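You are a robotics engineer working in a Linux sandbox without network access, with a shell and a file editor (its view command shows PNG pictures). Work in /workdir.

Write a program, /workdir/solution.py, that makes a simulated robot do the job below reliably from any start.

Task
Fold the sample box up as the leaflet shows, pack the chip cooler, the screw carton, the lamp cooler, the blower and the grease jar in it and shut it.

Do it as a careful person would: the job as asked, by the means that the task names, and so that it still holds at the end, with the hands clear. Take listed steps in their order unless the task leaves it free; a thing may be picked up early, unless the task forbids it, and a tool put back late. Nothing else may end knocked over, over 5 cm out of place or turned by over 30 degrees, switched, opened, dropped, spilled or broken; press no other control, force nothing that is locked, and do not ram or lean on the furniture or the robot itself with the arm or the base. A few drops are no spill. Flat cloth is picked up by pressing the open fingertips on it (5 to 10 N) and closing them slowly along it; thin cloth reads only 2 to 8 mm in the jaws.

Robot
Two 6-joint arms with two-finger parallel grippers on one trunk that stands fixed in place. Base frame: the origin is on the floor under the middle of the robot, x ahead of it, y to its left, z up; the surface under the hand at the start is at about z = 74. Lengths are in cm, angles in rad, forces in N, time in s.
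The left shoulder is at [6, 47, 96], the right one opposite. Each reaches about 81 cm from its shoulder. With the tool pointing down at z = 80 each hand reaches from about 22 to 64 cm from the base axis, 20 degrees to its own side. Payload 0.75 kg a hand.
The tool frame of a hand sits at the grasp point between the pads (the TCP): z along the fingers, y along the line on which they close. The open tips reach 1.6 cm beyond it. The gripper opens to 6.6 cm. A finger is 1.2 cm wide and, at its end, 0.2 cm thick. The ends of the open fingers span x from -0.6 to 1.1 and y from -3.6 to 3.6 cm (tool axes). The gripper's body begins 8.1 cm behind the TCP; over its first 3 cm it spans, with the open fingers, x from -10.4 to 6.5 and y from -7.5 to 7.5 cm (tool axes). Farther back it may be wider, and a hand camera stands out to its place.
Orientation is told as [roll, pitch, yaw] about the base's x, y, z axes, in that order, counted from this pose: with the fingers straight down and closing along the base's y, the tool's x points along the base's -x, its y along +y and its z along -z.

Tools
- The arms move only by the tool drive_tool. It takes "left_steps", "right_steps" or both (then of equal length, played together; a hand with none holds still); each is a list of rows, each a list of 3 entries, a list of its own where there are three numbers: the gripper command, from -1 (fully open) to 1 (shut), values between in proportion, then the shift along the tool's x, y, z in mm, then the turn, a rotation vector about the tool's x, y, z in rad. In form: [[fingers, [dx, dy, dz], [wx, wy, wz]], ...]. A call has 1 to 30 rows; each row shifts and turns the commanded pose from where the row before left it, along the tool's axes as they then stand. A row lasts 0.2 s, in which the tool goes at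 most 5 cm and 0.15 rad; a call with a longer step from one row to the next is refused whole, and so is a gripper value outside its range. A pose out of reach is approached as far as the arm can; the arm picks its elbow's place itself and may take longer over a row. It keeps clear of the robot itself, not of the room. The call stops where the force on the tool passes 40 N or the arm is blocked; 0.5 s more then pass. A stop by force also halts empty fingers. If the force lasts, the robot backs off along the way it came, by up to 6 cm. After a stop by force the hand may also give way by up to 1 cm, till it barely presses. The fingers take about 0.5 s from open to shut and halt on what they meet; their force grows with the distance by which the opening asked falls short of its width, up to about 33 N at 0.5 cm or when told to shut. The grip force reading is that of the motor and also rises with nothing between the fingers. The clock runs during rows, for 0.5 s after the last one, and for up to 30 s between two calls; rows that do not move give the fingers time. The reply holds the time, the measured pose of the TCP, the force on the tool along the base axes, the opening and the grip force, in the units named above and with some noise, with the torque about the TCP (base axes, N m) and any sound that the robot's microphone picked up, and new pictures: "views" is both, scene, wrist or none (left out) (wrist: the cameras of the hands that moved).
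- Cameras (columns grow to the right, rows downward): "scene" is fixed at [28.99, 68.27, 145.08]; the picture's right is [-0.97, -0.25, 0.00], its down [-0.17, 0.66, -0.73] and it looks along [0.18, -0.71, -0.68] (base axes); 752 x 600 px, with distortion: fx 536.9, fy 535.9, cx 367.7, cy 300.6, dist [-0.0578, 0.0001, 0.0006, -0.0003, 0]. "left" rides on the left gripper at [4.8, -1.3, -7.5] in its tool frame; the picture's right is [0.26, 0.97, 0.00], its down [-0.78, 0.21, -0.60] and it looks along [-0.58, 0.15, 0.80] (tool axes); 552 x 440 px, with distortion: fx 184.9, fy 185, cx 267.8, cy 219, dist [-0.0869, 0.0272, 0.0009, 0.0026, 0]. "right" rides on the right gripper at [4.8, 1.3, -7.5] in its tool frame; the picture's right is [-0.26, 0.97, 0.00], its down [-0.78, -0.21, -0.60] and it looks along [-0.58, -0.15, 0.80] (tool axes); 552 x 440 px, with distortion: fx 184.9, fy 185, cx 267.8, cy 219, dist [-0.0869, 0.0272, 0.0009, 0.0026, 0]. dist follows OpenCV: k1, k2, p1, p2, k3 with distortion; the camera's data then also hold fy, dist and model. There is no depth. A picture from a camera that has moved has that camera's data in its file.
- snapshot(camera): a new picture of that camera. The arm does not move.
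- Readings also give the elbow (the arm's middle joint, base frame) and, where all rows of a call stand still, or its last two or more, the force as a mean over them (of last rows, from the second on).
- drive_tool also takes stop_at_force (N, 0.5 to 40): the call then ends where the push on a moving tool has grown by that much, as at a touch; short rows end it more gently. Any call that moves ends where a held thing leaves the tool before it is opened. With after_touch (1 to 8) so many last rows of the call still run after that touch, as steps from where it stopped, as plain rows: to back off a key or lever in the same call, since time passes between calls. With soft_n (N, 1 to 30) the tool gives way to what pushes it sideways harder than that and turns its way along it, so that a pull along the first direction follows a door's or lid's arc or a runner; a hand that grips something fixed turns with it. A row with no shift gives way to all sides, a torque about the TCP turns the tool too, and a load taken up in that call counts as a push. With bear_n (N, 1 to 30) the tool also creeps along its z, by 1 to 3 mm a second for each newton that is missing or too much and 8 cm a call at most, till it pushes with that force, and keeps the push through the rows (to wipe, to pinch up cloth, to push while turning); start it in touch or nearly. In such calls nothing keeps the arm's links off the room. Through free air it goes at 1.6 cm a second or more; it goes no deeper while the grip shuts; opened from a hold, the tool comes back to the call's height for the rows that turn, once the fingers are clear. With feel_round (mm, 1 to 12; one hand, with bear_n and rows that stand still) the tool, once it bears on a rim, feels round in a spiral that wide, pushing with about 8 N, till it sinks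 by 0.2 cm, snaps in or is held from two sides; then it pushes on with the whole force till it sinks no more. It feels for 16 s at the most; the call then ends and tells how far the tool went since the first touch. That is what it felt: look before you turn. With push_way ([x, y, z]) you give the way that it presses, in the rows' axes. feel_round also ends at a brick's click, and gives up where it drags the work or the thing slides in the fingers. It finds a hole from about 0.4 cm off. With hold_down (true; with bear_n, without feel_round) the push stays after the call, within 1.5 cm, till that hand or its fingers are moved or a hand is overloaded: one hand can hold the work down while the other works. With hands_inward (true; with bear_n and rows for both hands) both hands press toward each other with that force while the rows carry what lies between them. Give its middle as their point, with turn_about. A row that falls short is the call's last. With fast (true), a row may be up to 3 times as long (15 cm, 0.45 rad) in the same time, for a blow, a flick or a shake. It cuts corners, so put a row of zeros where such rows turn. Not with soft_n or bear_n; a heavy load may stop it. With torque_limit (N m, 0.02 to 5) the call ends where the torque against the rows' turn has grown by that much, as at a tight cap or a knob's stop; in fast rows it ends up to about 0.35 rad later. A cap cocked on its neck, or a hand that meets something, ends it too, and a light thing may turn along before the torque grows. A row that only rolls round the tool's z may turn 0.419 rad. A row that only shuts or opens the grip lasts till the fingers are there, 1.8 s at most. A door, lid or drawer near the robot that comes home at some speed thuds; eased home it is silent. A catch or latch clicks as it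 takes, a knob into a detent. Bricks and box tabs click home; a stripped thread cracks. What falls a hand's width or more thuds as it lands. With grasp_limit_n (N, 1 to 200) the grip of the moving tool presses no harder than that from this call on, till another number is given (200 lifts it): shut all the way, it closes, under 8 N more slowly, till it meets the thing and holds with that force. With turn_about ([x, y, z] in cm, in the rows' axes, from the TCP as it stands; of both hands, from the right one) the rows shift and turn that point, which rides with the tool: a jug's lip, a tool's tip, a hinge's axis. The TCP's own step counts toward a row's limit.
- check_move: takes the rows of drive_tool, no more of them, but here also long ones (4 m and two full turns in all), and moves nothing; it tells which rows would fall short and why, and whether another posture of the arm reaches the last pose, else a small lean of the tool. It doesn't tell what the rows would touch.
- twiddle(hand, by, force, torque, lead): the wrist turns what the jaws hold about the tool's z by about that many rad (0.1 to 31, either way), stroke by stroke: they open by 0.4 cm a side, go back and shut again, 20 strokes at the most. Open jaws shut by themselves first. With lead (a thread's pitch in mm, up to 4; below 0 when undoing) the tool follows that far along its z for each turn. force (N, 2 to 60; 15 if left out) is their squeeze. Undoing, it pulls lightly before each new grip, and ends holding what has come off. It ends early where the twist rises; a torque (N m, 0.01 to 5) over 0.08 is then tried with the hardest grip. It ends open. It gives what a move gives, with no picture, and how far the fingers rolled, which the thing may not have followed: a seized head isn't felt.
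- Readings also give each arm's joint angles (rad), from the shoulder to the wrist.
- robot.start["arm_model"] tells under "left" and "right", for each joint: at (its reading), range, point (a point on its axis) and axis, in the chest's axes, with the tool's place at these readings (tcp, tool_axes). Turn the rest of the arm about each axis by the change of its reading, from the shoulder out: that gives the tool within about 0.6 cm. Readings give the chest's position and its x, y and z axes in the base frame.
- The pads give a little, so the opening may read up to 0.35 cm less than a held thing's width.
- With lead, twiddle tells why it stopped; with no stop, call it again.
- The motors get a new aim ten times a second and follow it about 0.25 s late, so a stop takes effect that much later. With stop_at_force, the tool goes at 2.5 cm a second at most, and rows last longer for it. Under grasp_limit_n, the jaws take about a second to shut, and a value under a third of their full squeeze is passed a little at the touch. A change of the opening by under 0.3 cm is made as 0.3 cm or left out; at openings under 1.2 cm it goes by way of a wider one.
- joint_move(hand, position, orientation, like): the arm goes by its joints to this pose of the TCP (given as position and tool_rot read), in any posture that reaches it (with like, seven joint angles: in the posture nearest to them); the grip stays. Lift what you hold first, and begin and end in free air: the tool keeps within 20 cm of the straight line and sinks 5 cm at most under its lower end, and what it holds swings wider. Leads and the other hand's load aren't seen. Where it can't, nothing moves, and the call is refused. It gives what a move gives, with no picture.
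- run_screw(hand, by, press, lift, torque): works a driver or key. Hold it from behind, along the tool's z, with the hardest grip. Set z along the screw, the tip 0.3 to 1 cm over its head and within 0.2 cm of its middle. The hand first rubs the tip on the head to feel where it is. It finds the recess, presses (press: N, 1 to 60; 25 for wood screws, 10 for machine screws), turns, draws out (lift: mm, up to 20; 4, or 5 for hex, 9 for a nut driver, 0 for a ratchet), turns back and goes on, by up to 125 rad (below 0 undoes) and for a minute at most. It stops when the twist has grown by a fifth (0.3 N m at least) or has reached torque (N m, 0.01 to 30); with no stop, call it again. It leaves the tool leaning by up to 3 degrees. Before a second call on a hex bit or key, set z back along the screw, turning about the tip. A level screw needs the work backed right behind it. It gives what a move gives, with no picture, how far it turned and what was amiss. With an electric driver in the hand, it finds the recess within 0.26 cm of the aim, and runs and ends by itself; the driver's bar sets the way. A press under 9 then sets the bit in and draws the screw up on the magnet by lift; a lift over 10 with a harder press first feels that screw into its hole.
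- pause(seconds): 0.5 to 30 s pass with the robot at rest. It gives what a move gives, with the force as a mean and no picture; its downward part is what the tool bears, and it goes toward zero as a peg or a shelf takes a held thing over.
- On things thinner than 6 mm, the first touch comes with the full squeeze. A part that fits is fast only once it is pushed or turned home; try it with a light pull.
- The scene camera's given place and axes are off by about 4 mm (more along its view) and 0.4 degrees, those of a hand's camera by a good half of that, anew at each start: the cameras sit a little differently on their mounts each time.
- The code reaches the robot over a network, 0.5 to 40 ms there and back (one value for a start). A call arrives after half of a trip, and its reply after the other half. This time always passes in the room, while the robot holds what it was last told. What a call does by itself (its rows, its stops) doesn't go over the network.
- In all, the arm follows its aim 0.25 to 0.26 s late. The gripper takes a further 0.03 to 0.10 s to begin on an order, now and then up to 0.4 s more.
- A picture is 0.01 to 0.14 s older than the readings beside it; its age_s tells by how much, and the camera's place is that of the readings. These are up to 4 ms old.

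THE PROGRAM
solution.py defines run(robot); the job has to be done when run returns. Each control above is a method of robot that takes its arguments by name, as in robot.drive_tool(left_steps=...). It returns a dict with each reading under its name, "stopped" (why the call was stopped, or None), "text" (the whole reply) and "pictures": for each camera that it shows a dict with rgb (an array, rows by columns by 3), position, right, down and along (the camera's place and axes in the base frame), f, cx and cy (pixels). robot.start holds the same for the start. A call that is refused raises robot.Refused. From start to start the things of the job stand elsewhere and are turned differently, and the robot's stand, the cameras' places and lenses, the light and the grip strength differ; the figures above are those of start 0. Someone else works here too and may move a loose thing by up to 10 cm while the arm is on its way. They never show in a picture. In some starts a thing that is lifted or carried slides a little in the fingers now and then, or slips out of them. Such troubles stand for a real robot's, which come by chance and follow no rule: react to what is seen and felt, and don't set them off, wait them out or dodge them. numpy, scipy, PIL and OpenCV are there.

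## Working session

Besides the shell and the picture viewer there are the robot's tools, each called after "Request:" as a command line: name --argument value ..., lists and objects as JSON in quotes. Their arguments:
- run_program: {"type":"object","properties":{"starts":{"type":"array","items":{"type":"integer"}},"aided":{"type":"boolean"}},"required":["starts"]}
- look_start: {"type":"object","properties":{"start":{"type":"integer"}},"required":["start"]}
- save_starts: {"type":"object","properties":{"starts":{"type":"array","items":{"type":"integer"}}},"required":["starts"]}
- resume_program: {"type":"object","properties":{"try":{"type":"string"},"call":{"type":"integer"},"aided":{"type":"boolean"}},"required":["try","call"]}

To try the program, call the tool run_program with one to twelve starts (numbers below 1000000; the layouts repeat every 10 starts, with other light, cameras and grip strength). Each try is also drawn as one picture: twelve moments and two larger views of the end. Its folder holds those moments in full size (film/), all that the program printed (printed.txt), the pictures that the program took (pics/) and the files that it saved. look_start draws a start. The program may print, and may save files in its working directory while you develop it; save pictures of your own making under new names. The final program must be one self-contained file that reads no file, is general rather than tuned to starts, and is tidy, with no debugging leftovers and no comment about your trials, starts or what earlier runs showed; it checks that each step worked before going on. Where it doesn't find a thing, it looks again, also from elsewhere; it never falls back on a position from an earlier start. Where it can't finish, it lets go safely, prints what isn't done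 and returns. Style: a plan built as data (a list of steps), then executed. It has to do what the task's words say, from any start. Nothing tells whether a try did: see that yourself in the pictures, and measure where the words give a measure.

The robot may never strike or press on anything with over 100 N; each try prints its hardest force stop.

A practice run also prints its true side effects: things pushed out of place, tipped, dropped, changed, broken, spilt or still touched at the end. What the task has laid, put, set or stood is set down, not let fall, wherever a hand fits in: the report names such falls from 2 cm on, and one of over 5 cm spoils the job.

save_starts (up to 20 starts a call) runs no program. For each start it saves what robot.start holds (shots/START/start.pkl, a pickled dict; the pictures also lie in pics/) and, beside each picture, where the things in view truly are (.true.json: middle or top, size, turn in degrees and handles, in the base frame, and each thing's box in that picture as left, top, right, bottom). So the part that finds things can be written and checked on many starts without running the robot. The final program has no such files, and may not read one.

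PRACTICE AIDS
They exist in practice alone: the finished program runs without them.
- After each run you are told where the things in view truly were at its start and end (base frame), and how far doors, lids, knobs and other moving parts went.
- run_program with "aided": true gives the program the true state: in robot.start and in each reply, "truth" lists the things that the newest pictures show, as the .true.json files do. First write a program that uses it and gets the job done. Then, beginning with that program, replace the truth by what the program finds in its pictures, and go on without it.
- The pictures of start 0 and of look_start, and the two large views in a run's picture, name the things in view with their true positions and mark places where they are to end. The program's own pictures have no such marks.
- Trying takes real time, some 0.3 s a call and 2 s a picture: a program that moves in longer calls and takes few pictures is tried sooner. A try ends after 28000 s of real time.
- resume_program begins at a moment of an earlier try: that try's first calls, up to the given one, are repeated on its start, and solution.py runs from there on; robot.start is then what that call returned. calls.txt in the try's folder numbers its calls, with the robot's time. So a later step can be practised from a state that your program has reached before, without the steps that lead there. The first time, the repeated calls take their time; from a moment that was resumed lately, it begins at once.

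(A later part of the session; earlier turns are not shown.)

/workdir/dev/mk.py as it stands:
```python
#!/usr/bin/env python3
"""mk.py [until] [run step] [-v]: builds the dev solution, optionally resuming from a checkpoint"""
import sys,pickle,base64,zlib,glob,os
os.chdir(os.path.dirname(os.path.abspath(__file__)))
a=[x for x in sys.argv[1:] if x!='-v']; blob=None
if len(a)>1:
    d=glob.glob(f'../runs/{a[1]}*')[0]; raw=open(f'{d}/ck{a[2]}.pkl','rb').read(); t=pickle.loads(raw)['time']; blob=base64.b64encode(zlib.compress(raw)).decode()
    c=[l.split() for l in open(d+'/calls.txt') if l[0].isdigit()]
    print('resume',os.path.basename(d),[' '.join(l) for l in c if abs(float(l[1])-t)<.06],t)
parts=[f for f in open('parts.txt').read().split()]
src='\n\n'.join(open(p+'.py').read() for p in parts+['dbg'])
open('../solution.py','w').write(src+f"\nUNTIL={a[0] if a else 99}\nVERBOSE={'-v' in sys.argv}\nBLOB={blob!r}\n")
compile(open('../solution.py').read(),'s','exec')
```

Request:
resume_program --try "048_start1" --call 497 --aided true

```text
start 1: the program ran to its end; ended at 844 s after 70 calls; force stops 9, the hardest at 44 N; side effects: none; picture: runs/049_start1/film.png
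truly, at the start (base frame, cm): sample box middle [42.0, 3.9, 74.1], turned 13.0 degrees; chip cooler middle [36.5, -21.9, 75.2], turned -65.0 degrees; sample box inside top [42.0, 4.0, 74.3], turned 13.0 degrees; screw carton middle [42.6, -34.2, 75.1], turned -107.0 degrees; lamp cooler middle [46.3, -25.4, 75.2], turned -98.0 degrees; blower middle [60.3, -19.6, 75.0], turned -125.0 degrees; grease jar middle [57.0, -35.9, 75.4], turned -105.0 degrees; sample box left side middle [29.6, 1.0, 74.1], turned to 0.0 degrees (shut 90.0, open 0.0); sample box left back ear middle [27.1, 11.9, 74.1], turned to 0.0 degrees (shut 90.0, open 0.0); sample box left front ear middle [32.1, -9.9, 74.1], turned to -0.0 degrees (shut 90.0, open 0.0); sample box back wall middle [39.5, 14.8, 74.1], turned to -0.0 degrees (shut 90.0, open 0.0); sample box front wall middle [44.5, -7.1, 74.1], turned to -0.0 degrees (shut 90.0, open 0.0); sample box wall top middle [45.2, -9.9, 74.1], turned to -0.0 degrees (shut 90.0, open 0.0); sample box left lid wing middle [25.6, 23.0, 74.1], turned to 0.0 degrees (shut 90.0, open 0.0); sample box inner wall middle [45.8, -12.6, 74.1], turned to -0.0 degrees (shut 90.0, open 0.0); sample box lid middle [37.1, 25.3, 74.1], turned to -0.0 degrees (shut 90.0, open 0.0)
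truly, at the end (base frame, cm): sample box middle [40.2, 12.6, 74.2], turned -10.0 degrees; chip cooler middle [36.5, -21.9, 75.2], turned -65.0 degrees; sample box inside top [40.3, 12.8, 74.3], turned -10.0 degrees; screw carton middle [42.6, -34.2, 75.1], turned -107.0 degrees; blower middle [60.3, -19.6, 75.0], turned -125.0 degrees; grease jar middle [57.0, -35.9, 75.4], turned -105.0 degrees; sample box left back ear middle [33.4, 23.2, 77.5], turned to 69.6 degrees (shut 90.0, open 0.0); sample box right front ear middle [46.7, 2.0, 77.4], turned to 71.1 degrees (shut 90.0, open 0.0); sample box front wall middle [38.3, 1.5, 74.2], turned to 0.2 degrees (shut 90.0, open 0.0); sample box left front ear middle [30.3, 4.9, 77.5], turned to 70.8 degrees (shut 90.0, open 0.0); sample box wall top middle [37.8, -1.3, 74.2], turned to 1.2 degrees (shut 90.0, open 0.0); sample box right side middle [51.0, 10.7, 76.6], turned to 73.2 degrees (shut 90.0, open 0.0); sample box inner wall middle [37.3, -4.1, 74.2], turned to 0.0 degrees (shut 90.0, open 0.0); sample box back wall middle [42.2, 23.7, 74.2], turned to -0.0 degrees (shut 90.0, open 0.0); sample box left side middle [29.4, 14.5, 76.6], turned to 69.6 degrees (shut 90.0, open 0.0); sample box left lid wing middle [32.6, 36.5, 74.2], turned to 0.1 degrees (shut 90.0, open 0.0)
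truly, parts that move: sample box left side turns from 90 (shut) to 0 (open) degrees: 0 at the start, -0.5 to 136.9 on the way, 69.6 at the end; sample box left back ear turns from 90 (shut) to 0 (open) degrees: 0 at the start, -4.6 to 136.9 on the way, 69.6 at the end; sample box left front ear turns from 90 (shut) to 0 (open) degrees: -0 at the start, -5.2 to 139 on the way, 70.8 at the end; sample box back wall turns from 90 (shut) to 0 (open) degrees: -0 at the start, -2.2 to 7.5 on the way, -0 at the end; sample box front wall turns from 90 (shut) to 0 (open) degrees: -0 at the start, -0 to 0.7 on the way, 0.2 at the end; sample box wall top turns from 90 (shut) to 0 (open) degrees: -0 at the start, -0 to 1.2 on the way, 1.2 at the end; sample box left lid wing turns from 90 (shut) to 0 (open) degrees: 0 at the start, 0 to 0.1 on the way, 0.1 at the end; sample box inner wall turns from 90 (shut) to 0 (open) degrees: -0 at the start, -0 to -0 on the way, 0 at the end
```

```bash
cd /workdir/dev; W=200 ./n | head -50
```

```text
/workdir/runs/049_start1
722 == 4 move_box (40, 12, -10)
722 take ('far', 5, -1) 4.2
731 look#0 356 0.81 [37. 18.9 4.5] n77 f82 nB3 fB-2 | d[-0.3 -0. -0.5] n76 f82 fF-2 nB3 fB-2
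740 look#1 471 0.85 [40.1 12.4 -10.4] n76 f82 nB3 fB-1 | d[-0.3 -0. -0.4] n76 f82 fF-2 nB3 fB-2
740 == 5 fold_ears front 75
740 ear far_front 0.6 [[-1.0, 0.1, 0.0], [0.1, 0.7, 0.7], [0.1, 0.7, -0.7]]
740 ear near_front 1.7 [[-0.5, -0.7, -0.4], [-0.9, 0.4, 0.4], [-0.1, 0.6, -0.8]]
740 hold left 0.0 tilt 10
745 look#2 446 0.84 [40. 12.4 -10.5] n77 f83 nB3 fB-2 | d[-0.4 -0. -0.5] n76 f82 fF-2 nB3 fB-2
749 held l tip[-2. 4.9 0.2] err[-0. -0.1 -0.1] gap0.0 g20.3 F[12. -12. 17.] n76 f82 fF-2 nB3 fB-2 [40.4 12.4 -10.] 
758 far_front r tip[7. -5.9 3.7] err[0.1 -0.1 0.1] gap0.0 g20.1 F[-14. -14. 6.] n76 f74 fF127 nB3 fB-2 [40.3 12.5 -10.] 
761 look#3 489 0.85 [40.1 12.5 -10.1] n77 f76 fF63 nB3 fB-1 | d[-0.2 -0. -0.1] n76 f74 fF64 nB3 fB-2
766 far_front r tip[7.9 -5.2 4.] err[-0.1 -0.1 0.1] gap0.0 g20.0 F[-14. -14. 6.] n76 f71 fF141 nB3 fB-2 [40.3 12.6 -10.] 
769 look#4 431 0.85 [40.1 12.5 -10.] n77 f72 fF71 nB3 fB-1 | d[-0.2 -0.1 0.] n76 f71 fF71 nB3 fB-2
777 near_front r tip[-7.3 -5.8 4.] err[0. 0. 0.1] gap0.0 g20.0 F[-9. -17. 4.] n73 f71 fF71 nB3 fB-2 R1 [40.3 12.6 -10.] 
780 look#5 522 0.85 [40. 12.7 -10.] n74 f72 nF63 fF71 nB2 | d[-0.3 0.1 0.] n73 f71 nF64 fF71 nB3 fB-2 R1
785 near_front r tip[-8.1 -5.2 4.] err[0. -0.1 0.] gap0.0 g20.0 F[-10. -16. 5.] n71 f71 nF139 fF71 nB3 fB-2 R1 [40.3 12.7 -10.] 
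788 look#6 489 0.80 [40. 12.7 -9.9] n71 f72 nF70 fF71 nB2 | d[-0.3 -0. 0.1] n71 f71 nF71 fF71 nB3 fB-2 R1
791 == 6 fold_ears back 75
791 ear far_back 1.3 [[0.3, 0.8, -0.4], [0.9, -0.2, 0.4], [0.2, -0.5, -0.8]]
791 ear near_back 0.7 [[-0.2, 0.8, -0.6], [1.0, 0.2, -0.0], [0.1, -0.6, -0.8]]
791 hold right 0.7 tilt 34
796 look#7 373 0.76 [40. 12.6 -9.9] n72 f72 nF71 fF71 nB2 fB-2 | d[-0.3 -0.1 0.1] n71 f71 nF71 fF71 nB3 fB-2 R1
800 held r tip[0.6 -5.1 0.2] err[-0.4 -0.1 -0.] gap0.0 g20.1 F[12. 20. 14.] n71 f71 nF71 fF71 nB3 fB-2 R1 [40.3 12.7 -10.] 
813 far_back l tip[7.8 6. 4.2] err[0.1 0.2 -0.] gap0.0 g20.1 F[-11. 7. 6.] n71 f73 nF71 fF71 nB3 fB130 R1 [40.3 12.6 -10.] 
816 look#8 431 0.92 [40.1 12.6 -9.6] n71 f74 nF71 fF71 nB2 fB65 | d[-0.1 0. 0.4] n71 f73 nF71 fF71 nB3 fB66 R1
821 far_back l tip[8. 5.3 3.8] err[-0.1 0.2 -0.1] gap0.0 g19.8 F[-11. 7. 4.] n71 f73 nF71 fF71 nB3 fB138 R1 [40.2 12.6 -10.] 
824 look#9 276 0.90 [40.1 12.6 -9.6] n71 f74 nF71 fF70 nB2 fB70 | d[-0.1 -0. 0.4] n71 f73 nF71 fF71 nB3 fB71 R1
831 near_back l tip[-7.6 6.1 4.2] err[0.1 0.3 0.] gap0.0 g19.9 F[4. -0. 3.] n73 f73 nF71 fF71 nB126 fB71 R1 [40.2 12.6 -10.] 
833 look#10 423 0.92 [39.9 12.6 -9.9] n72 f74 nF72 fF69 nB62 fB71 | d[-0.3 -0. 0.1] n71 f73 nF71 fF71 nB64 fB71 R1
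839 near_back l tip[-8.1 5.3 4.] err[0.1 0.2 0.] gap0.0 g20.0 F[4. -0. 3.] n70 f73 nF71 fF71 nB137 fB71 R1 [40.2 12.6 -10.] 
841 look#11 429 0.91 [39.9 12.6 -9.9] n70 f73 nF72 fF69 nB68 fB71 | d[-0.3 -0. 0.1] n70 f73 nF71 fF71 nB70 fB71 R1
```

```bash
cd /workdir/dev; ./mk.py 10 049 7; grep -c . ../runs/049_start1/calls.txt
```

```text
resume 049_start1 ['567 844.1 s drive_tool'] 844.1
567
```

Request:
resume_program --try "049_start1" --call 567 --aided true

```text
start 1: the program ran to its end; ended at 953 s after 85 calls; force stops 2, the hardest at 40 N; side effects: none; picture: runs/050_start1/film.png
truly, at the start (base frame, cm): sample box middle [42.0, 3.9, 74.1], turned 13.0 degrees; chip cooler middle [36.5, -21.9, 75.2], turned -65.0 degrees; sample box inside top [42.0, 4.0, 74.3], turned 13.0 degrees; screw carton middle [42.6, -34.2, 75.1], turned -107.0 degrees; lamp cooler middle [46.3, -25.4, 75.2], turned -98.0 degrees; blower middle [60.3, -19.6, 75.0], turned -125.0 degrees; grease jar middle [57.0, -35.9, 75.4], turned -105.0 degrees; sample box left side middle [29.6, 1.0, 74.1], turned to 0.0 degrees (shut 90.0, open 0.0); sample box left back ear middle [27.1, 11.9, 74.1], turned to 0.0 degrees (shut 90.0, open 0.0); sample box left front ear middle [32.1, -9.9, 74.1], turned to -0.0 degrees (shut 90.0, open 0.0); sample box back wall middle [39.5, 14.8, 74.1], turned to -0.0 degrees (shut 90.0, open 0.0); sample box front wall middle [44.5, -7.1, 74.1], turned to -0.0 degrees (shut 90.0, open 0.0); sample box wall top middle [45.2, -9.9, 74.1], turned to -0.0 degrees (shut 90.0, open 0.0); sample box left lid wing middle [25.6, 23.0, 74.1], turned to 0.0 degrees (shut 90.0, open 0.0); sample box inner wall middle [45.8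, -12.6, 74.1], turned to -0.0 degrees (shut 90.0, open 0.0); sample box lid middle [37.1, 25.3, 74.1], turned to -0.0 degrees (shut 90.0, open 0.0)
truly, at the end (base frame, cm): sample box middle [46.5, 17.7, 74.2], turned -13.0 degrees; chip cooler middle [36.5, -21.9, 75.2], turned -65.0 degrees; sample box inside top [46.6, 17.9, 74.3], turned -13.0 degrees; screw carton middle [42.6, -34.2, 75.1], turned -107.0 degrees; lamp cooler middle [46.3, -25.4, 75.2], turned -98.0 degrees; blower middle [60.3, -19.6, 75.0], turned -125.0 degrees; grease jar middle [57.0, -35.9, 75.4], turned -105.0 degrees; sample box inner wall middle [42.8, 1.7, 76.9], turned to 1.3 degrees (shut 90.0, open 0.0); sample box wall top middle [43.4, 4.3, 75.9], turned to 1.2 degrees (shut 90.0, open 0.0); sample box right front ear middle [52.5, 6.8, 77.4], turned to 71.0 degrees (shut 90.0, open 0.0); sample box front wall middle [44.0, 6.9, 75.0], turned to 18.3 degrees (shut 90.0, open 0.0); sample box left front ear middle [35.9, 10.7, 77.6], turned to 70.3 degrees (shut 90.0, open 0.0); sample box right side middle [57.2, 15.2, 76.6], turned to 72.8 degrees (shut 90.0, open 0.0); sample box left side middle [35.6, 20.3, 76.5], turned to 65.0 degrees (shut 90.0, open 0.0); sample box left back ear middle [40.1, 28.0, 77.7], turned to 86.5 degrees (shut 90.0, open 0.0); sample box right back ear middle [56.8, 24.9, 77.4], turned to 70.0 degrees (shut 90.0, open 0.0)
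truly, parts that move: sample box left side turns from 90 (shut) to 0 (open) degrees: 0 at the start, 0 to 76.1 on the way, 65 at the end; sample box left back ear turns from 90 (shut) to 0 (open) degrees: 0 at the start, 0 to 148.1 on the way, 86.5 at the end; sample box left front ear turns from 90 (shut) to 0 (open) degrees: -0 at the start, -1 to 139 on the way, 70.3 at the end; sample box back wall turns from 90 (shut) to 0 (open) degrees: -0 at the start, -1 to 1.6 on the way, -0 at the end; sample box front wall turns from 90 (shut) to 0 (open) degrees: -0 at the start, -0 to 53.7 on the way, 18.3 at the end; sample box wall top turns from 90 (shut) to 0 (open) degrees: -0 at the start, -3.4 to 14.3 on the way, 1.2 at the end; sample box left lid wing turns from 90 (shut) to 0 (open) degrees: 0 at the start, 0 to 0.1 on the way, 0.1 at the end; sample box inner wall turns from 90 (shut) to 0 (open) degrees: -0 at the start, -3.3 to 14 on the way, 1.3 at the end
```

```bash
cd /workdir/dev; W=200 ./n | head -50
```

```text
/workdir/runs/050_start1
844 == 7 raise_front
844 front (-3, -1) 0.4
846 take ('near', 5, -1) 3.8
850 look#0 420 0.85 [39.9 12.5 -9.8] n70 f74 nF72 fF69 nB69 fB71 | d[-0.3 -0.1 0.2] n70 f73 nF71 fF71 nB70 fB71 R1
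857 tipped l tip[-10.8 5.1 5.8] err[-0. 0.1 0.1] gap0.19 g26.1 F[-1. 1. -9.] n61 f73 nF71 fF71 nB70 fB71 R1 [40.1 12.7 -10.] 
859 under r tip[-2.2 -17.9 -0.] err[0.8 -0.9 -0.5] gap0.0 g20.3 F[-9. -24. 11.] n61 f73 nF71 fF71 nB70 fB71 R1 [40.6 13.6 -8.] 
863 hold left 0.0 tilt 10
866 look#1 483 0.87 [40.2 14.6 -9.4] n64 f74 nF69 fF69 nB67 fB69 F8 R4 I4 | d[-0.3 -0. 0.6] n70 f73 nF71 fF71 nB70 fB71 F2 R2 I2 K2
870 held l tip[-2.1 2.1 0.2] err[-0.1 0.1 -0.1] gap0.0 g20.4 F[4. -7. 17.] n70 f73 nF71 fF71 nB69 fB71 F6 R3 I2 [40.4 14.8 -10.] 
870 STOP row 4 (right hand)
872 upright r tip[-2.6 -18.2 0.1] err[0. 0. 0.] gap0.0 g0.1 F[3. 5. -1.] n70 f73 nF70 fF71 nB69 fB71 F3 R3 I2 [40.7 15.8 -9.] STOP 
877 look#2 578 0.83 [40.7 16.7 -8.2] n71 f74 nF71 fF70 nB68 fB71 F12 R-5 I-3 | d[-0.3 -0. -0.2] n70 f73 nF70 fF71 nB69 fB71 F8
877 == 8 move_box (40, 5, -12)
877 take ('near', 5, -1) 3.3
881 look#3 445 0.83 [40.7 16.6 -8.2] n70 f74 nF71 fF70 nB69 fB71 F10 R-3 | d[-0.3 -0.1 -0.2] n70 f73 nF70 fF71 nB69 fB71 F8
890 look#4 395 0.87 [42.3 4.9 -10.6] n66 f74 nF71 fF70 nB69 fB71 F11 R-4 | d[-0.3 -0. 0.4] n66 f73 nF70 fF71 nB69 fB70 F8
890 take ('near', 5, -1) 4.9
892 look#5 397 0.88 [42.3 4.9 -10.6] n66 f74 nF71 fF70 nB69 fB71 F9 R-2 I2 | d[-0.3 -0. 0.4] n66 f73 nF70 fF71 nB69 fB70 F8
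902 look#6 395 0.85 [42.6 4.8 -10.6] n62 f74 nF71 fF70 nB69 fB71 F6 I4 | d[-0.3 -0.1 0.4] n63 f73 nF70 fF71 nB69 fB70 F8
902 take ('near', 5, -1) 5.6
903 look#7 393 0.83 [42.6 4.8 -10.6] n63 f74 nF71 fF70 nB69 fB71 F7 I3 | d[-0.3 -0.1 0.4] n63 f73 nF70 fF71 nB69 fB70 F8
912 look#8 376 0.87 [42.5 4.8 -10.7] n62 f74 nF71 fF70 nB69 fB71 F5 R3 I5 | d[-0.3 -0.1 0.3] n62 f73 nF70 fF71 nB69 fB70 F8
912 == 9 roll_front
912 front (-4, -1) 7.0
912 hold left 5.7 tilt 34
927 look#9 701 0.96 [42.6 4.8 -10.8] n61 f74 nF72 fF71 nB68 fB71 F9 | d[-0.2 -0.1 0.2] n62 f73 nF70 fF71 nB69 fB70 F8
931 held l tip[0.9 2.8 0.5] err[-0.1 0.3 0.1] gap0.0 g20.1 F[5. -3. 4.] n62 f73 nF70 fF71 nB69 fB70 F8 [42.8 4.9 -11.] 
934 look#10 328 0.84 [42.5 4.8 -10.7] n62 f74 nF69 fF71 nB68 fB70 F10 R-5 I-3 | d[-0.3 -0.1 0.3] n62 f73 nF70 fF71 nB69 fB70 F8
934 STOP row 5 (right hand)
936 upright r tip[-3.9 -19.1 -0.] err[0. 0. 0.] gap0.0 g0.1 F[0. -1. 2.] n62 f73 nF70 fF71 nB69 fB70 F6 R-3 I-3 [43. 5.4 -11.] STOP 
939 roll r tip[-3.6 -7.4 8.5] err[0.4 0.1 0.9] gap2.17 g0.1 F[-10. -13. 3.] n65 f73 nF71 fF76 nB113 fB70 F54 R9 I8 [45.1 11.8 -13.] 
940 roll r tip[-3.6 -6.8 7.2] err[0.4 0.2 1.] gap3.8 g0.0 F[-10. -12. 2.] n65 f73 nF71 fF75 nB128 fB70 F53 R7 I6 [45.2 13.4 -13.] 
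941 roll r tip[-3.5 -6.6 6.] err[0.5 0.2 1.] gap4.56 g0.0 F[-9. -14. 2.] n65 f73 nF71 fF73 nB140 fB70 F48 R6 I6 [45.4 15.1 -12.] 
942 roll r tip[-3.5 -6.4 5.5] err[0.5 0.2 1.1] gap4.52 g0.2 F[-12. -16. 3.] n65 f73 nF70 fF71 nB144 fB70 F44 R5 I5 [45.5 16.6 -11.] 
943 roll r tip[-3.3 -6.5 5.1] err[0.7 0.2 1.7] gap4.07 g0.1 F[-16. -25. 10.] n65 f73 nF70 fF71 nB145 fB70 F30 R14 I14 [45.8 17. -11.] 
944 roll r tip[-3.2 -7.1 3.6] err[0.8 -0.1 1.1] gap3.29 g0.0 F[-15. -26. 8.] n65 f73 nF70 fF71 nB148 fB70 F19 R13 I13 [46.2 17.4 -12.] 
945 roll r tip[-3.3 -7.5 2.8] err[0.7 0.1 0.9] gap2.24 g0.0 F[-12. -20. 3.] n64 f73 nF70 fF71 nB148 fB70 F22 R2 I2 [46.2 17.4 -12.] 
946 roll r tip[-3.5 -7.9 2.3] err[0.5 0.3 0.9] gap1.25 g0.0 F[-11. -16. 3.] n64 f73 nF70 fF71 nB148 fB70 F21 R1 I1 [46.2 17.4 -12.] 
948 shut r tip[-3.5 -7.9 2.3] err[0.5 0.3 0.9] gap0.0 g17.9 F[1. -1. 3.] n64 f73 nF70 fF71 nB148 fB70 F21 R1 I1 [46.2 17.4 -12.] 
953 look#11 248 0.36 x10 [44.5 9.4 -14.4] n62 f77 nF64 fF78 nB68 fB70 F81 R90 I90 | d[-2. -8.3 -1.4] n65 f73 nF70 fF71 nB86 fB70 F18 R1 I1
```

```bash
cd /workdir; ls runs/050_start1/pics/*scene.png | head -8; cat dev/mont.py
```

```text
runs/050_start1/pics/626_scene.png
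runs/050_start1/pics/632_scene.png
runs/050_start1/pics/637_scene.png
runs/050_start1/pics/642_scene.png
runs/050_start1/pics/646_scene.png
runs/050_start1/pics/650_scene.png
runs/050_start1/pics/657_scene.png
runs/050_start1/pics/660_scene.png
import sys,glob
from PIL import Image,ImageDraw
def mont(files,out,cols=3,w=552):
    ims=[Image.open(f).convert('RGB') for f in files]
    h=int(w*0.8)
    rows=(len(ims)+cols-1)//cols
    m=Image.new('RGB',(w*cols,h*rows))
    for j,(im,f) in enumerate(zip(ims,files)):
        im=im.resize((w,h),Image.LANCZOS); ImageDraw.Draw(im).text((4,4),f.split('/')[-1],fill=(255,255,0))
        m.paste(im,((j%cols)*w,(j//cols)*h))
    m.save(out)
if __name__=='__main__':
    mont(sys.argv[4:],sys.argv[1],int(sys.argv[2]),int(sys.argv[3]))
```

```bash
cd /workdir; ls; ls dev; wc -l dev/*.py; ls runs | tail -5; cat dev/parts.txt
```

```text
dev
pics
runs
shots
solution.py
start0
an13.py
an14.py
an15.py
arm.py
base.py
cam.py
dbg.py
fold.py
job.py
kin.py
mk.py
model.py
mont.py
n
off.py
old
parts.txt
plan.py
room.py
see.py
track.py
walls.py
    9 dev/an13.py
   13 dev/an14.py
   15 dev/an15.py
  159 dev/arm.py
   80 dev/base.py
   29 dev/cam.py
   65 dev/dbg.py
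  173 dev/fold.py
  112 dev/job.py
   63 dev/kin.py
   13 dev/mk.py
   96 dev/model.py
   13 dev/mont.py
   29 dev/off.py
   17 dev/plan.py
   98 dev/room.py
  150 dev/see.py
  154 dev/track.py
  133 dev/walls.py
 1421 total
046_start1
047_start1
048_start1
049_start1
050_start1
base kin cam model arm see track room job fold walls plan
```

```bash
cd /workdir/dev; cat base.py kin.py cam.py model.py arm.py
```

```text
import math
import numpy as np
import cv2
from scipy.ndimage import map_coordinates
from scipy.optimize import least_squares
from scipy.spatial.distance import cdist
from scipy.spatial.transform import Rotation as Rot

R0 = np.diag([-1.0, 1.0, -1.0])
HANDS = ('left', 'right')
rad = math.radians


def unit(v):
    v = np.asarray(v, float)
    return v / np.linalg.norm(v)


def rotv(v):
    return Rot.from_rotvec(np.asarray(v, float)).as_matrix()


def logr(R):
    return Rot.from_matrix(R).as_rotvec()


def pose(R, p):
    T = np.eye(4)
    T[:3, :3] = R
    T[:3, 3] = p
    return T


def inv(T):
    return pose(T[:3, :3].T, -T[:3, :3].T @ T[:3, 3])


def xf(T, p):
    return np.asarray(p, float) @ T[:3, :3].T + T[:3, 3]


def frame(z, y):
    z = unit(z)
    y = np.asarray(y, float)
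    y = unit(y - z * (y @ z))
    return np.column_stack([np.cross(y, z), y, z])


def read_pose(r, h):
    return pose(Rot.from_euler('xyz', r[h + '_tool_rot']).as_matrix() @ R0, r[h + '_position'])


def blend(A, B, t):
    return pose(A[:3, :3] @ rotv(t * logr(A[:3, :3].T @ B[:3, :3])), A[:3, 3] * (1 - t) + B[:3, 3] * t)


def row(g, A, B):
    D = inv(A) @ B
    return [float(g), [float(v) for v in D[:3, 3] * 10], [float(v) for v in logr(D[:3, :3])]]


def nudge(x):
    """A small pose from six numbers: rotation vector, then shift."""
    return pose(rotv(x[:3]), x[3:])


def unnudge(T):
    return np.r_[logr(T[:3, :3]), T[:3, 3]]


def moved(T, shift):
    return pose(T[:3, :3], T[:3, 3] + shift)


def raised(T, h):
    return moved(T, [0, 0, h])


def backed(T, d):
    return T @ pose(np.eye(3), [0, 0, -d])
def rz(a):
    c, s = math.cos(a), math.sin(a)
    return np.array([[c, -s, 0], [s, c, 0], [0, 0, 1.0]])


def ry(a):
    c, s = math.cos(a), math.sin(a)
    return np.array([[c, 0, s], [0, 1.0, 0], [-s, 0, c]])


def wrap(a):
    return (a + math.pi) % (2 * math.pi) - math.pi


class Chain:
    """Kinematics of one arm: waist, shoulder, elbow, forearm roll, wrist pitch, wrist roll."""
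    CRANK = 0.196

    def __init__(s, start, hand):
        m = start['arm_model'][hand]
        P = np.array(m['point'])
        s.S = P[1] + [0, 0, round(start['chest position'][2], 1)]
        s.L = [np.linalg.norm(P[3] - P[1]), np.linalg.norm(P[5] - P[3]), np.linalg.norm(np.array(m['tcp']) - P[5])]
        k = math.copysign(1, m['axis'][0][2])
        s.sign = np.array([k, 1, 1, k, 1, k])
        s.range = np.sort(np.delete(np.array(m['range']), 2, 0) * s.sign[:, None], 1)

    def read(s, angles):
        return np.delete(np.array(angles), 2) * s.sign

    def links(s, q):
        Z = rz(q[0])
        E = s.S + Z @ ry(q[1] + s.CRANK)[:, 2] * s.L[0]
        F = Z @ ry(q[1] + q[2])
        W = E + F[:, 2] * s.L[1]
        G = F @ rz(q[3])
        R = G @ ry(q[4]) @ rz(q[5])
        return E, W, pose(R, W + R[:, 2] * s.L[2]), np.array([[0, 0, 1], Z[:, 1], Z[:, 1], F[:, 2], G[:, 1], R[:, 2]])

    def fk(s, q):
        return s.links(q)[2]

    def jacobian(s, q):
        E, W, T, A = s.links(q)
        return np.vstack([np.cross(A, T[:3, 3] - np.array([s.S, s.S, E, W, W, W])).T, A.T])

    def ik(s, T, near=None):
        """Joint angles for a tool pose, and by how much (cm) it lies beyond the arm's reach."""
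        w = T[:3, 3] - T[:3, 2] * s.L[2] - s.S
        az, r, d = math.atan2(w[1], w[0]), math.hypot(w[0], w[1]), np.linalg.norm(w)
        over = d - (s.L[0] + s.L[1])
        d = min(d, s.L[0] + s.L[1] - 1e-3)
        a = math.atan2(r, w[2])
        a1 = a - math.acos(np.clip((s.L[0] ** 2 + d * d - s.L[1] ** 2) / (2 * s.L[0] * d), -1, 1))
        a2 = a + math.acos(np.clip((s.L[1] ** 2 + d * d - s.L[0] ** 2) / (2 * s.L[1] * d), -1, 1))
        M = (rz(az) @ ry(a2)).T @ T[:3, :3]
        p, r1, r2 = math.acos(np.clip(M[2, 2], -1, 1)), math.atan2(M[1, 2], M[0, 2]), math.atan2(M[2, 1], -M[2, 0])
        q = np.array([az, a1 - s.CRANK, a2 - a1 + s.CRANK, r1, p, r2])
        if near is not None:
            alt = q * [1, 1, 1, 1, -1, 1] + [0, 0, 0, math.pi, 0, math.pi]
            both = [near + wrap(c - near) for c in (q, alt)]
            q = min(both, key=lambda c: np.abs(c - near).sum())
        return q, over
class Cam:
    def __init__(s, p):
        s.rgb = p.get('rgb')
        R = np.column_stack([p['right'], p['down'], p['along']])
        u, _, vt = np.linalg.svd(R)
        s.T = pose(u @ vt, p['position'])
        s.K = np.array([[p['f'], 0, p['cx']], [0, p.get('fy', p['f']), p['cy']], [0, 0, 1.0]])
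        s.d = np.array(p.get('dist', np.zeros(5)), float)

    def pix(s, Pc):
        z = np.maximum(Pc[..., 2], 1e-3)
        x, y = Pc[..., 0] / z, Pc[..., 1] / z
        r2 = np.minimum(x * x + y * y, 6.0)
        k1, k2, p1, p2, k3 = s.d
        g = 1 + r2 * (k1 + r2 * (k2 + r2 * k3))
        return np.stack([s.K[0, 0] * (x * g + 2 * p1 * x * y + p2 * (r2 + 2 * x * x)) + s.K[0, 2],
                         s.K[1, 1] * (y * g + p1 * (r2 + 2 * y * y) + 2 * p2 * x * y) + s.K[1, 2]], -1)

    def proj(s, P):
        return s.pix(xf(inv(s.T), P))

    def rays(s, uv):
        uv = np.asarray(uv, float).reshape(-1, 1, 2)
        n = cv2.undistortPointsIter(uv, s.K, s.d, None, None, (3, 30, 1e-7)).reshape(-1, 2)
        return np.c_[n, np.ones(len(n))] @ s.T[:3, :3].T

    def on_plane(s, uv, z):
        d = s.rays(uv)
        return s.T[:3, 3] + d * ((z - s.T[2, 3]) / d[:, 2])[:, None]
TABLE = 74.0
CARD = 0.28
HX, HY, WALL = 10.15, 8.65, 5.12


def mirrored(pts):
    return [(-x, y) for x, y in pts]


def whole(pts):
    return pts + mirrored(pts)[::-1]


SIDE = [(HX, -8.33), (15.27, -8.33), (15.27, 8.33), (HX, 8.33)]
EAR = [(10.45, 8.33), (15.08, 8.33), (15.08, 12.4), (14.2, 14.2), (10.45, 14.2)]
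FRONT_EAR = [(10.45, -8.33), (15.08, -8.33), (15.08, -12.5), (14.2, -14.35), (10.45, -14.35)]
WING = [(9.65, 14.35), (10.9, 14.7), (12.2, 15.8), (13.97, 19.0), (13.97, 27.7), (9.65, 29.48)]
# name: (parent, a point on the crease, the way the panel runs from it, outline on the flat blank)
PANELS = {
    'base': (None, None, None, whole([(HX, -HY), (HX, HY)])),
    'near': ('base', (-HX, 0), (-1, 0), mirrored(SIDE)),
    'far': ('base', (HX, 0), (1, 0), SIDE),
    'near_front': ('near', (0, -8.33), (0, -1), mirrored(FRONT_EAR)),
    'far_front': ('far', (0, -8.33), (0, -1), FRONT_EAR),
    'near_back': ('near', (0, 8.33), (0, 1), mirrored(EAR)),
    'far_back': ('far', (0, 8.33), (0, 1), EAR),
    'front': ('base', (0, -HY), (0, -1), whole([(10.22, -13.77), (10.22, -HY)])),
    'rim': ('front', (0, -13.77), (0, -1), whole([(9.9, -14.44), (9.9, -13.77)])),
    'inner': ('rim', (0, -14.44), (0, -1), whole([(9.75, -19.42), (9.75, -14.44)])),
    'back': ('base', (0, HY), (0, 1), whole([(HX, HY), (HX, 13.77)])),
    'lid': ('back', (0, 13.77), (0, 1), whole([(9.65, 13.77), (9.65, 30.05)])),
    'near_wing': ('lid', (-9.65, 0), (-1, 0), mirrored(WING)),
    'far_wing': ('lid', (9.65, 0), (1, 0), WING),
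    'tuck': ('lid', (0, 30.05), (0, 1), whole([(9.15, 30.05), (8.0, 34.35)])),
}
NAMES = list(PANELS)
IX = {n: i for i, n in enumerate(NAMES)}
SLOT = [(3.8, -8.2), (7.4, -8.2), (7.4, -7.78), (3.8, -7.78)]


def outline(name):
    P = np.array(PANELS[name][3], float)
    Q = np.roll(P, -1, 0)
    return P if np.sum(P[:, 0] * Q[:, 1] - P[:, 1] * Q[:, 0]) > 0 else P[::-1]


OUTLINES = [outline(n) for n in NAMES]


def panel_frames(B, q):
    """Where each panel's flat coordinates lie, for base pose B and crease angles q (degrees)."""
    F = [B]
    for i, n in enumerate(NAMES[1:], 1):
        parent, p, d, _ = PANELS[n]
        a = rad(q[i])
        c, s = math.cos(a), math.sin(a)
        u, w = np.array([d[0], d[1], 0.0]), np.array([0, 0, 1.0])
        R = np.eye(3) + (c - 1) * (np.outer(u, u) + np.outer(w, w)) + s * (np.outer(w, u) - np.outer(u, w))
        p = np.array([p[0], p[1], 0.0])
        F.append(F[IX[parent]] @ pose(R, p - R @ p))
    return np.array(F)


def edge_samples(gap=0.6):
    """Points on the cut edges (kind 0) and creases (kind 1): panel, x, y, outward x, y, kind."""
    out = []
    for i, P in enumerate(OUTLINES):
        for a, b in zip(P, np.roll(P, -1, 0)):
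            L = np.linalg.norm(b - a)
            t = (b - a) / L
            n = np.array([t[1], -t[0]])
            k = max(1, int(L / gap))
            for f in (np.arange(k) + 0.5) / k:
                p = a + f * (b - a)
                other = [j for j, Q in enumerate(OUTLINES) if j != i and within(Q, (p + 0.03 * n)[None])[0]]
                if NAMES[i] == 'inner' and n[1] < -0.9 and 3.95 < abs(p[0]) < 7.3:
                    p = p + 0.3 * n
                out.append([i, *p, *n, other[0] if other else -1])
    for sx in (1, -1):
        for x in np.arange(4.05, 7.2, 0.5):
            out += [[0, sx * x, SLOT[0][1], 0, 1, -1], [0, sx * x, SLOT[2][1], 0, -1, -1]]
        out += [[0, sx * SLOT[0][0], -7.97, sx, 0, -1], [0, sx * SLOT[1][0], -7.97, -sx, 0, -1]]
    return np.array(out)


def within(P, pts, margin=0.0):
    E = np.roll(P, -1, 0) - P
    N = np.c_[E[:, 1], -E[:, 0]] / np.linalg.norm(E, axis=1)[:, None]
    return np.all(pts @ N.T - np.sum(N * P, 1) < margin, axis=1)


EDGES = edge_samples()


def box_pose(x, y, yaw):
    return pose(rotv([0, 0, rad(yaw)]), [x, y, TABLE + CARD / 2])
TIP = np.array([0.38, 0.0, 1.6])
OPEN = 6.6


class Arm:
    """One arm: follows paths given for its true pose, allowing for sag, friction and calibration."""
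    SAG = np.array([0, 5.1, 2.4, 2.4, 2.8, 0]) * 1e-3
    DRAG = np.array([2.7, 6.8, 2.5, 4.0, 3.5, 3.0]) * 1e-3
    STIFF = np.array([45.0, 250, 220, 10, 37, 10])
    LOAD_DRAG = np.array([0, 2.7, 2.8, 0, 2.0, 0]) * 1e-3

    def __init__(s, start, hand):
        s.hand, s.chain = hand, Chain(start, hand)
        s.side = 1 if s.chain.S[1] > 0 else -1
        s.offsets, s.shift, s.mount = np.zeros(6), np.zeros(3), np.eye(4)
        s.width, s.push, s.finger = OPEN, np.zeros(3), 0
        s.bias, s.unsure = np.zeros((2, 6)), True
        s.update(start)
        s.cmd, s.q_aim, s.way = s.read.copy(), s.q.copy(), np.zeros(6)

    def update(s, r):
        s.read = read_pose(r, s.hand)
        s.q = s.chain.ik(s.read, s.chain.read(r[s.hand + '_joint angles']))[0]
        s.gap, s.force = r[s.hand + '_grip_width'], np.array(r[s.hand + '_force'])

    def true(s, q):
        T = s.chain.fk(q + s.offsets)
        T[:3, 3] += s.shift
        return T

    def joints(s, T, near):
        q, over = s.chain.ik(pose(T[:3, :3], T[:3, 3] - s.shift), near)
        return q - s.offsets, over

    @property
    def now(s):
        return s.true(s.q)

    @property
    def aim(s):
        return s.true(s.q_aim)

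    def weight(s, q):
        E, W, T, A = s.chain.links(q)
        u, f, z = (E - s.chain.S) / s.chain.L[0], (W - E) / s.chain.L[1], T[:3, 2] - 0.4 * T[:3, 0]
        arms = np.array([z, 3.7 * u + 2.1 * f + z, 2.1 * f + z, z, z, z])
        return np.sum(A * np.cross(arms, [0, 0, -1.0]), 1)

    def lag(s, q, way):
        g = s.weight(q)
        learnt = s.bias[0] * (1 + way) / 2 + s.bias[1] * (1 - way) / 2
        return s.SAG * g - way * (s.DRAG + s.LOAD_DRAG * np.abs(g)) + learnt

    def give(s, q, F, gap):
        """How far the joints give under a force at the fingertip that touches."""
        J, tip = s.chain.jacobian(q), s.chain.fk(q)[:3, :3] @ (TIP + [0, s.finger * gap / 2, 0])
        return (J[:3].T @ F + J[3:].T @ np.cross(tip, F)) / 100 / s.STIFF

    def rows(s, poses, widths, pushes):
        out, at = [], s.q_aim
        for T, w, F in zip(poses, widths, pushes):
            q, _ = s.joints(T, s.q_aim)
            moved = np.abs(q - at) > 0.0015
            s.way = np.where(moved, np.sign(q - at), s.way)
            at = np.where(moved, q, at)
            relief = 1 - np.array([0, 0.5, 0, 0, 0, 0]) * min(1.0, -F[2] / 12)
            C = s.chain.fk(q - s.lag(q, s.way * relief) + s.give(q, F, w or s.gap))
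            out.append((float(np.clip(1 - 2 * w / OPEN, -1, 1)), C))
            s.q_aim, s.width, s.push = q, w, F
        return out

    def learn(s):
        miss = np.clip(s.q - s.q_aim, -0.012, 0.012)
        s.bias[0] += 0.15 * miss * (s.way > 0) * [1, 1, 1, 0, 1, 0]
        s.bias[1] += 0.15 * miss * (s.way < 0) * [1, 1, 1, 0, 1, 0]


def span(A, B, speed):
    """Rows needed from A to B at this speed (cm a row)."""
    D = inv(A) @ B
    return max(np.linalg.norm(D[:3, 3]) / speed, np.linalg.norm(logr(D[:3, :3])) / min(0.11, 0.08 * speed))


class Rig:
    def __init__(s, robot):
        s.robot, s.last = robot, robot.start
        s.arms = {h: Arm(robot.start, h) for h in HANDS}
        s.left, s.right = s.arms['left'], s.arms['right']
        s.sounds = []

    def move(s, paths, speed=2.0, width=None, push=None, free=False, views=None, rest=0, **options):
        """Takes one or both hands through their lists of poses (of equal length) together."""
        paths = {a: [a.aim] + list(p if isinstance(p, list) else [p]) for a, p in paths.items()}
        count, times = len(next(iter(paths.values()))), []
        for k in range(count - 1):
            n = max(1, math.ceil(max(span(p[k], p[k + 1], speed) for p in paths.values()) - 1e-6))
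            times += [(k, (i + 1) / n) for i in range(n)]
        goals, shares = {}, np.minimum(1, np.arange(1, len(times) + rest + 1) / len(times))
        times += times[-1:] * rest
        for a, p in paths.items():
            w = [a.width] + list(width) if np.ndim(width) else [a.width if width is None else width] * count
            F = np.asarray((push or {}).get(a, a.push), float)
            goals[a] = a.rows([blend(p[k], p[k + 1], t) for k, t in times], [w[k] + t * (w[k + 1] - w[k]) for k, t in times],
                              [a.push + t * (F - a.push) for t in shares])
        steps, ends = {a: [] for a in goals}, {a: [a.cmd] for a in goals}
        for k in range(len(next(iter(goals.values())))):
            D = [inv(ends[a][-1]) @ g[k][1] for a, g in goals.items()]
            n = max(1, math.ceil(max(max(np.linalg.norm(d[:3, 3]) / 4.9, np.linalg.norm(logr(d[:3, :3])) / 0.147) for d in D)))
            for a, g in goals.items():
                A = ends[a][-1]
                for i in range(n):
                    B = blend(A, g[k][1], (i + 1) / n)
                    steps[a].append(row(g[k][0], ends[a][-1], B))
                    ends[a].append(B)
        total = len(next(iter(steps.values())))
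        for i in range(0, total, 30):
            call = {a.hand + '_steps': rows[i:i + 30] for a, rows in steps.items()}
            if views and i + 30 >= total:
                call['views'] = views
            r = s.take(s.robot.drive_tool(**call, **options))
            if r['stopped']:
                for a in paths:
                    a.cmd, a.q_aim, a.way, a.push, a.width = a.read.copy(), a.q.copy(), np.zeros(6), np.zeros(3), a.gap
                    a.unsure = True
                return r
            for a in paths:
                a.cmd = ends[a][min(i + 30, total)]
                short = [v for k, v in r.items() if k.startswith(a.hand + ' hand out of reach')]
                if short:
                    print('SHORT', short)
                    s.settle(a)
                    return r
        if free:
            for a in paths:
                a.learn()
        return r

    def settle(s, a):
        """Pins down the commanded pose, which the readings only trail."""
        e = Rot.from_matrix(a.read[:3, :3] @ R0).as_euler('xyz')
        a.cmd = a.read.copy()
        s.take(s.robot.joint_move(hand=a.hand, position=[float(v) for v in a.cmd[:3, 3]], orientation=[float(v) for v in e]))
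        a.q_aim, a.way, a.push, a.unsure = a.q.copy(), np.zeros(6), np.zeros(3), False

    def take(s, r):
        s.last = r
        for a in s.arms.values():
            a.update(r)
        s.sounds += [line for line in r['text'].split('\n') if 'sound' in line]
        return r


def tip_pose(R, p, tip=TIP):
    return pose(R, np.asarray(p, float) - R @ tip)


def lean(az, tilt):
    az, tilt = rad(az), rad(tilt)
    return np.array([math.sin(tilt) * math.cos(az), math.sin(tilt) * math.sin(az), -math.cos(tilt)])
```

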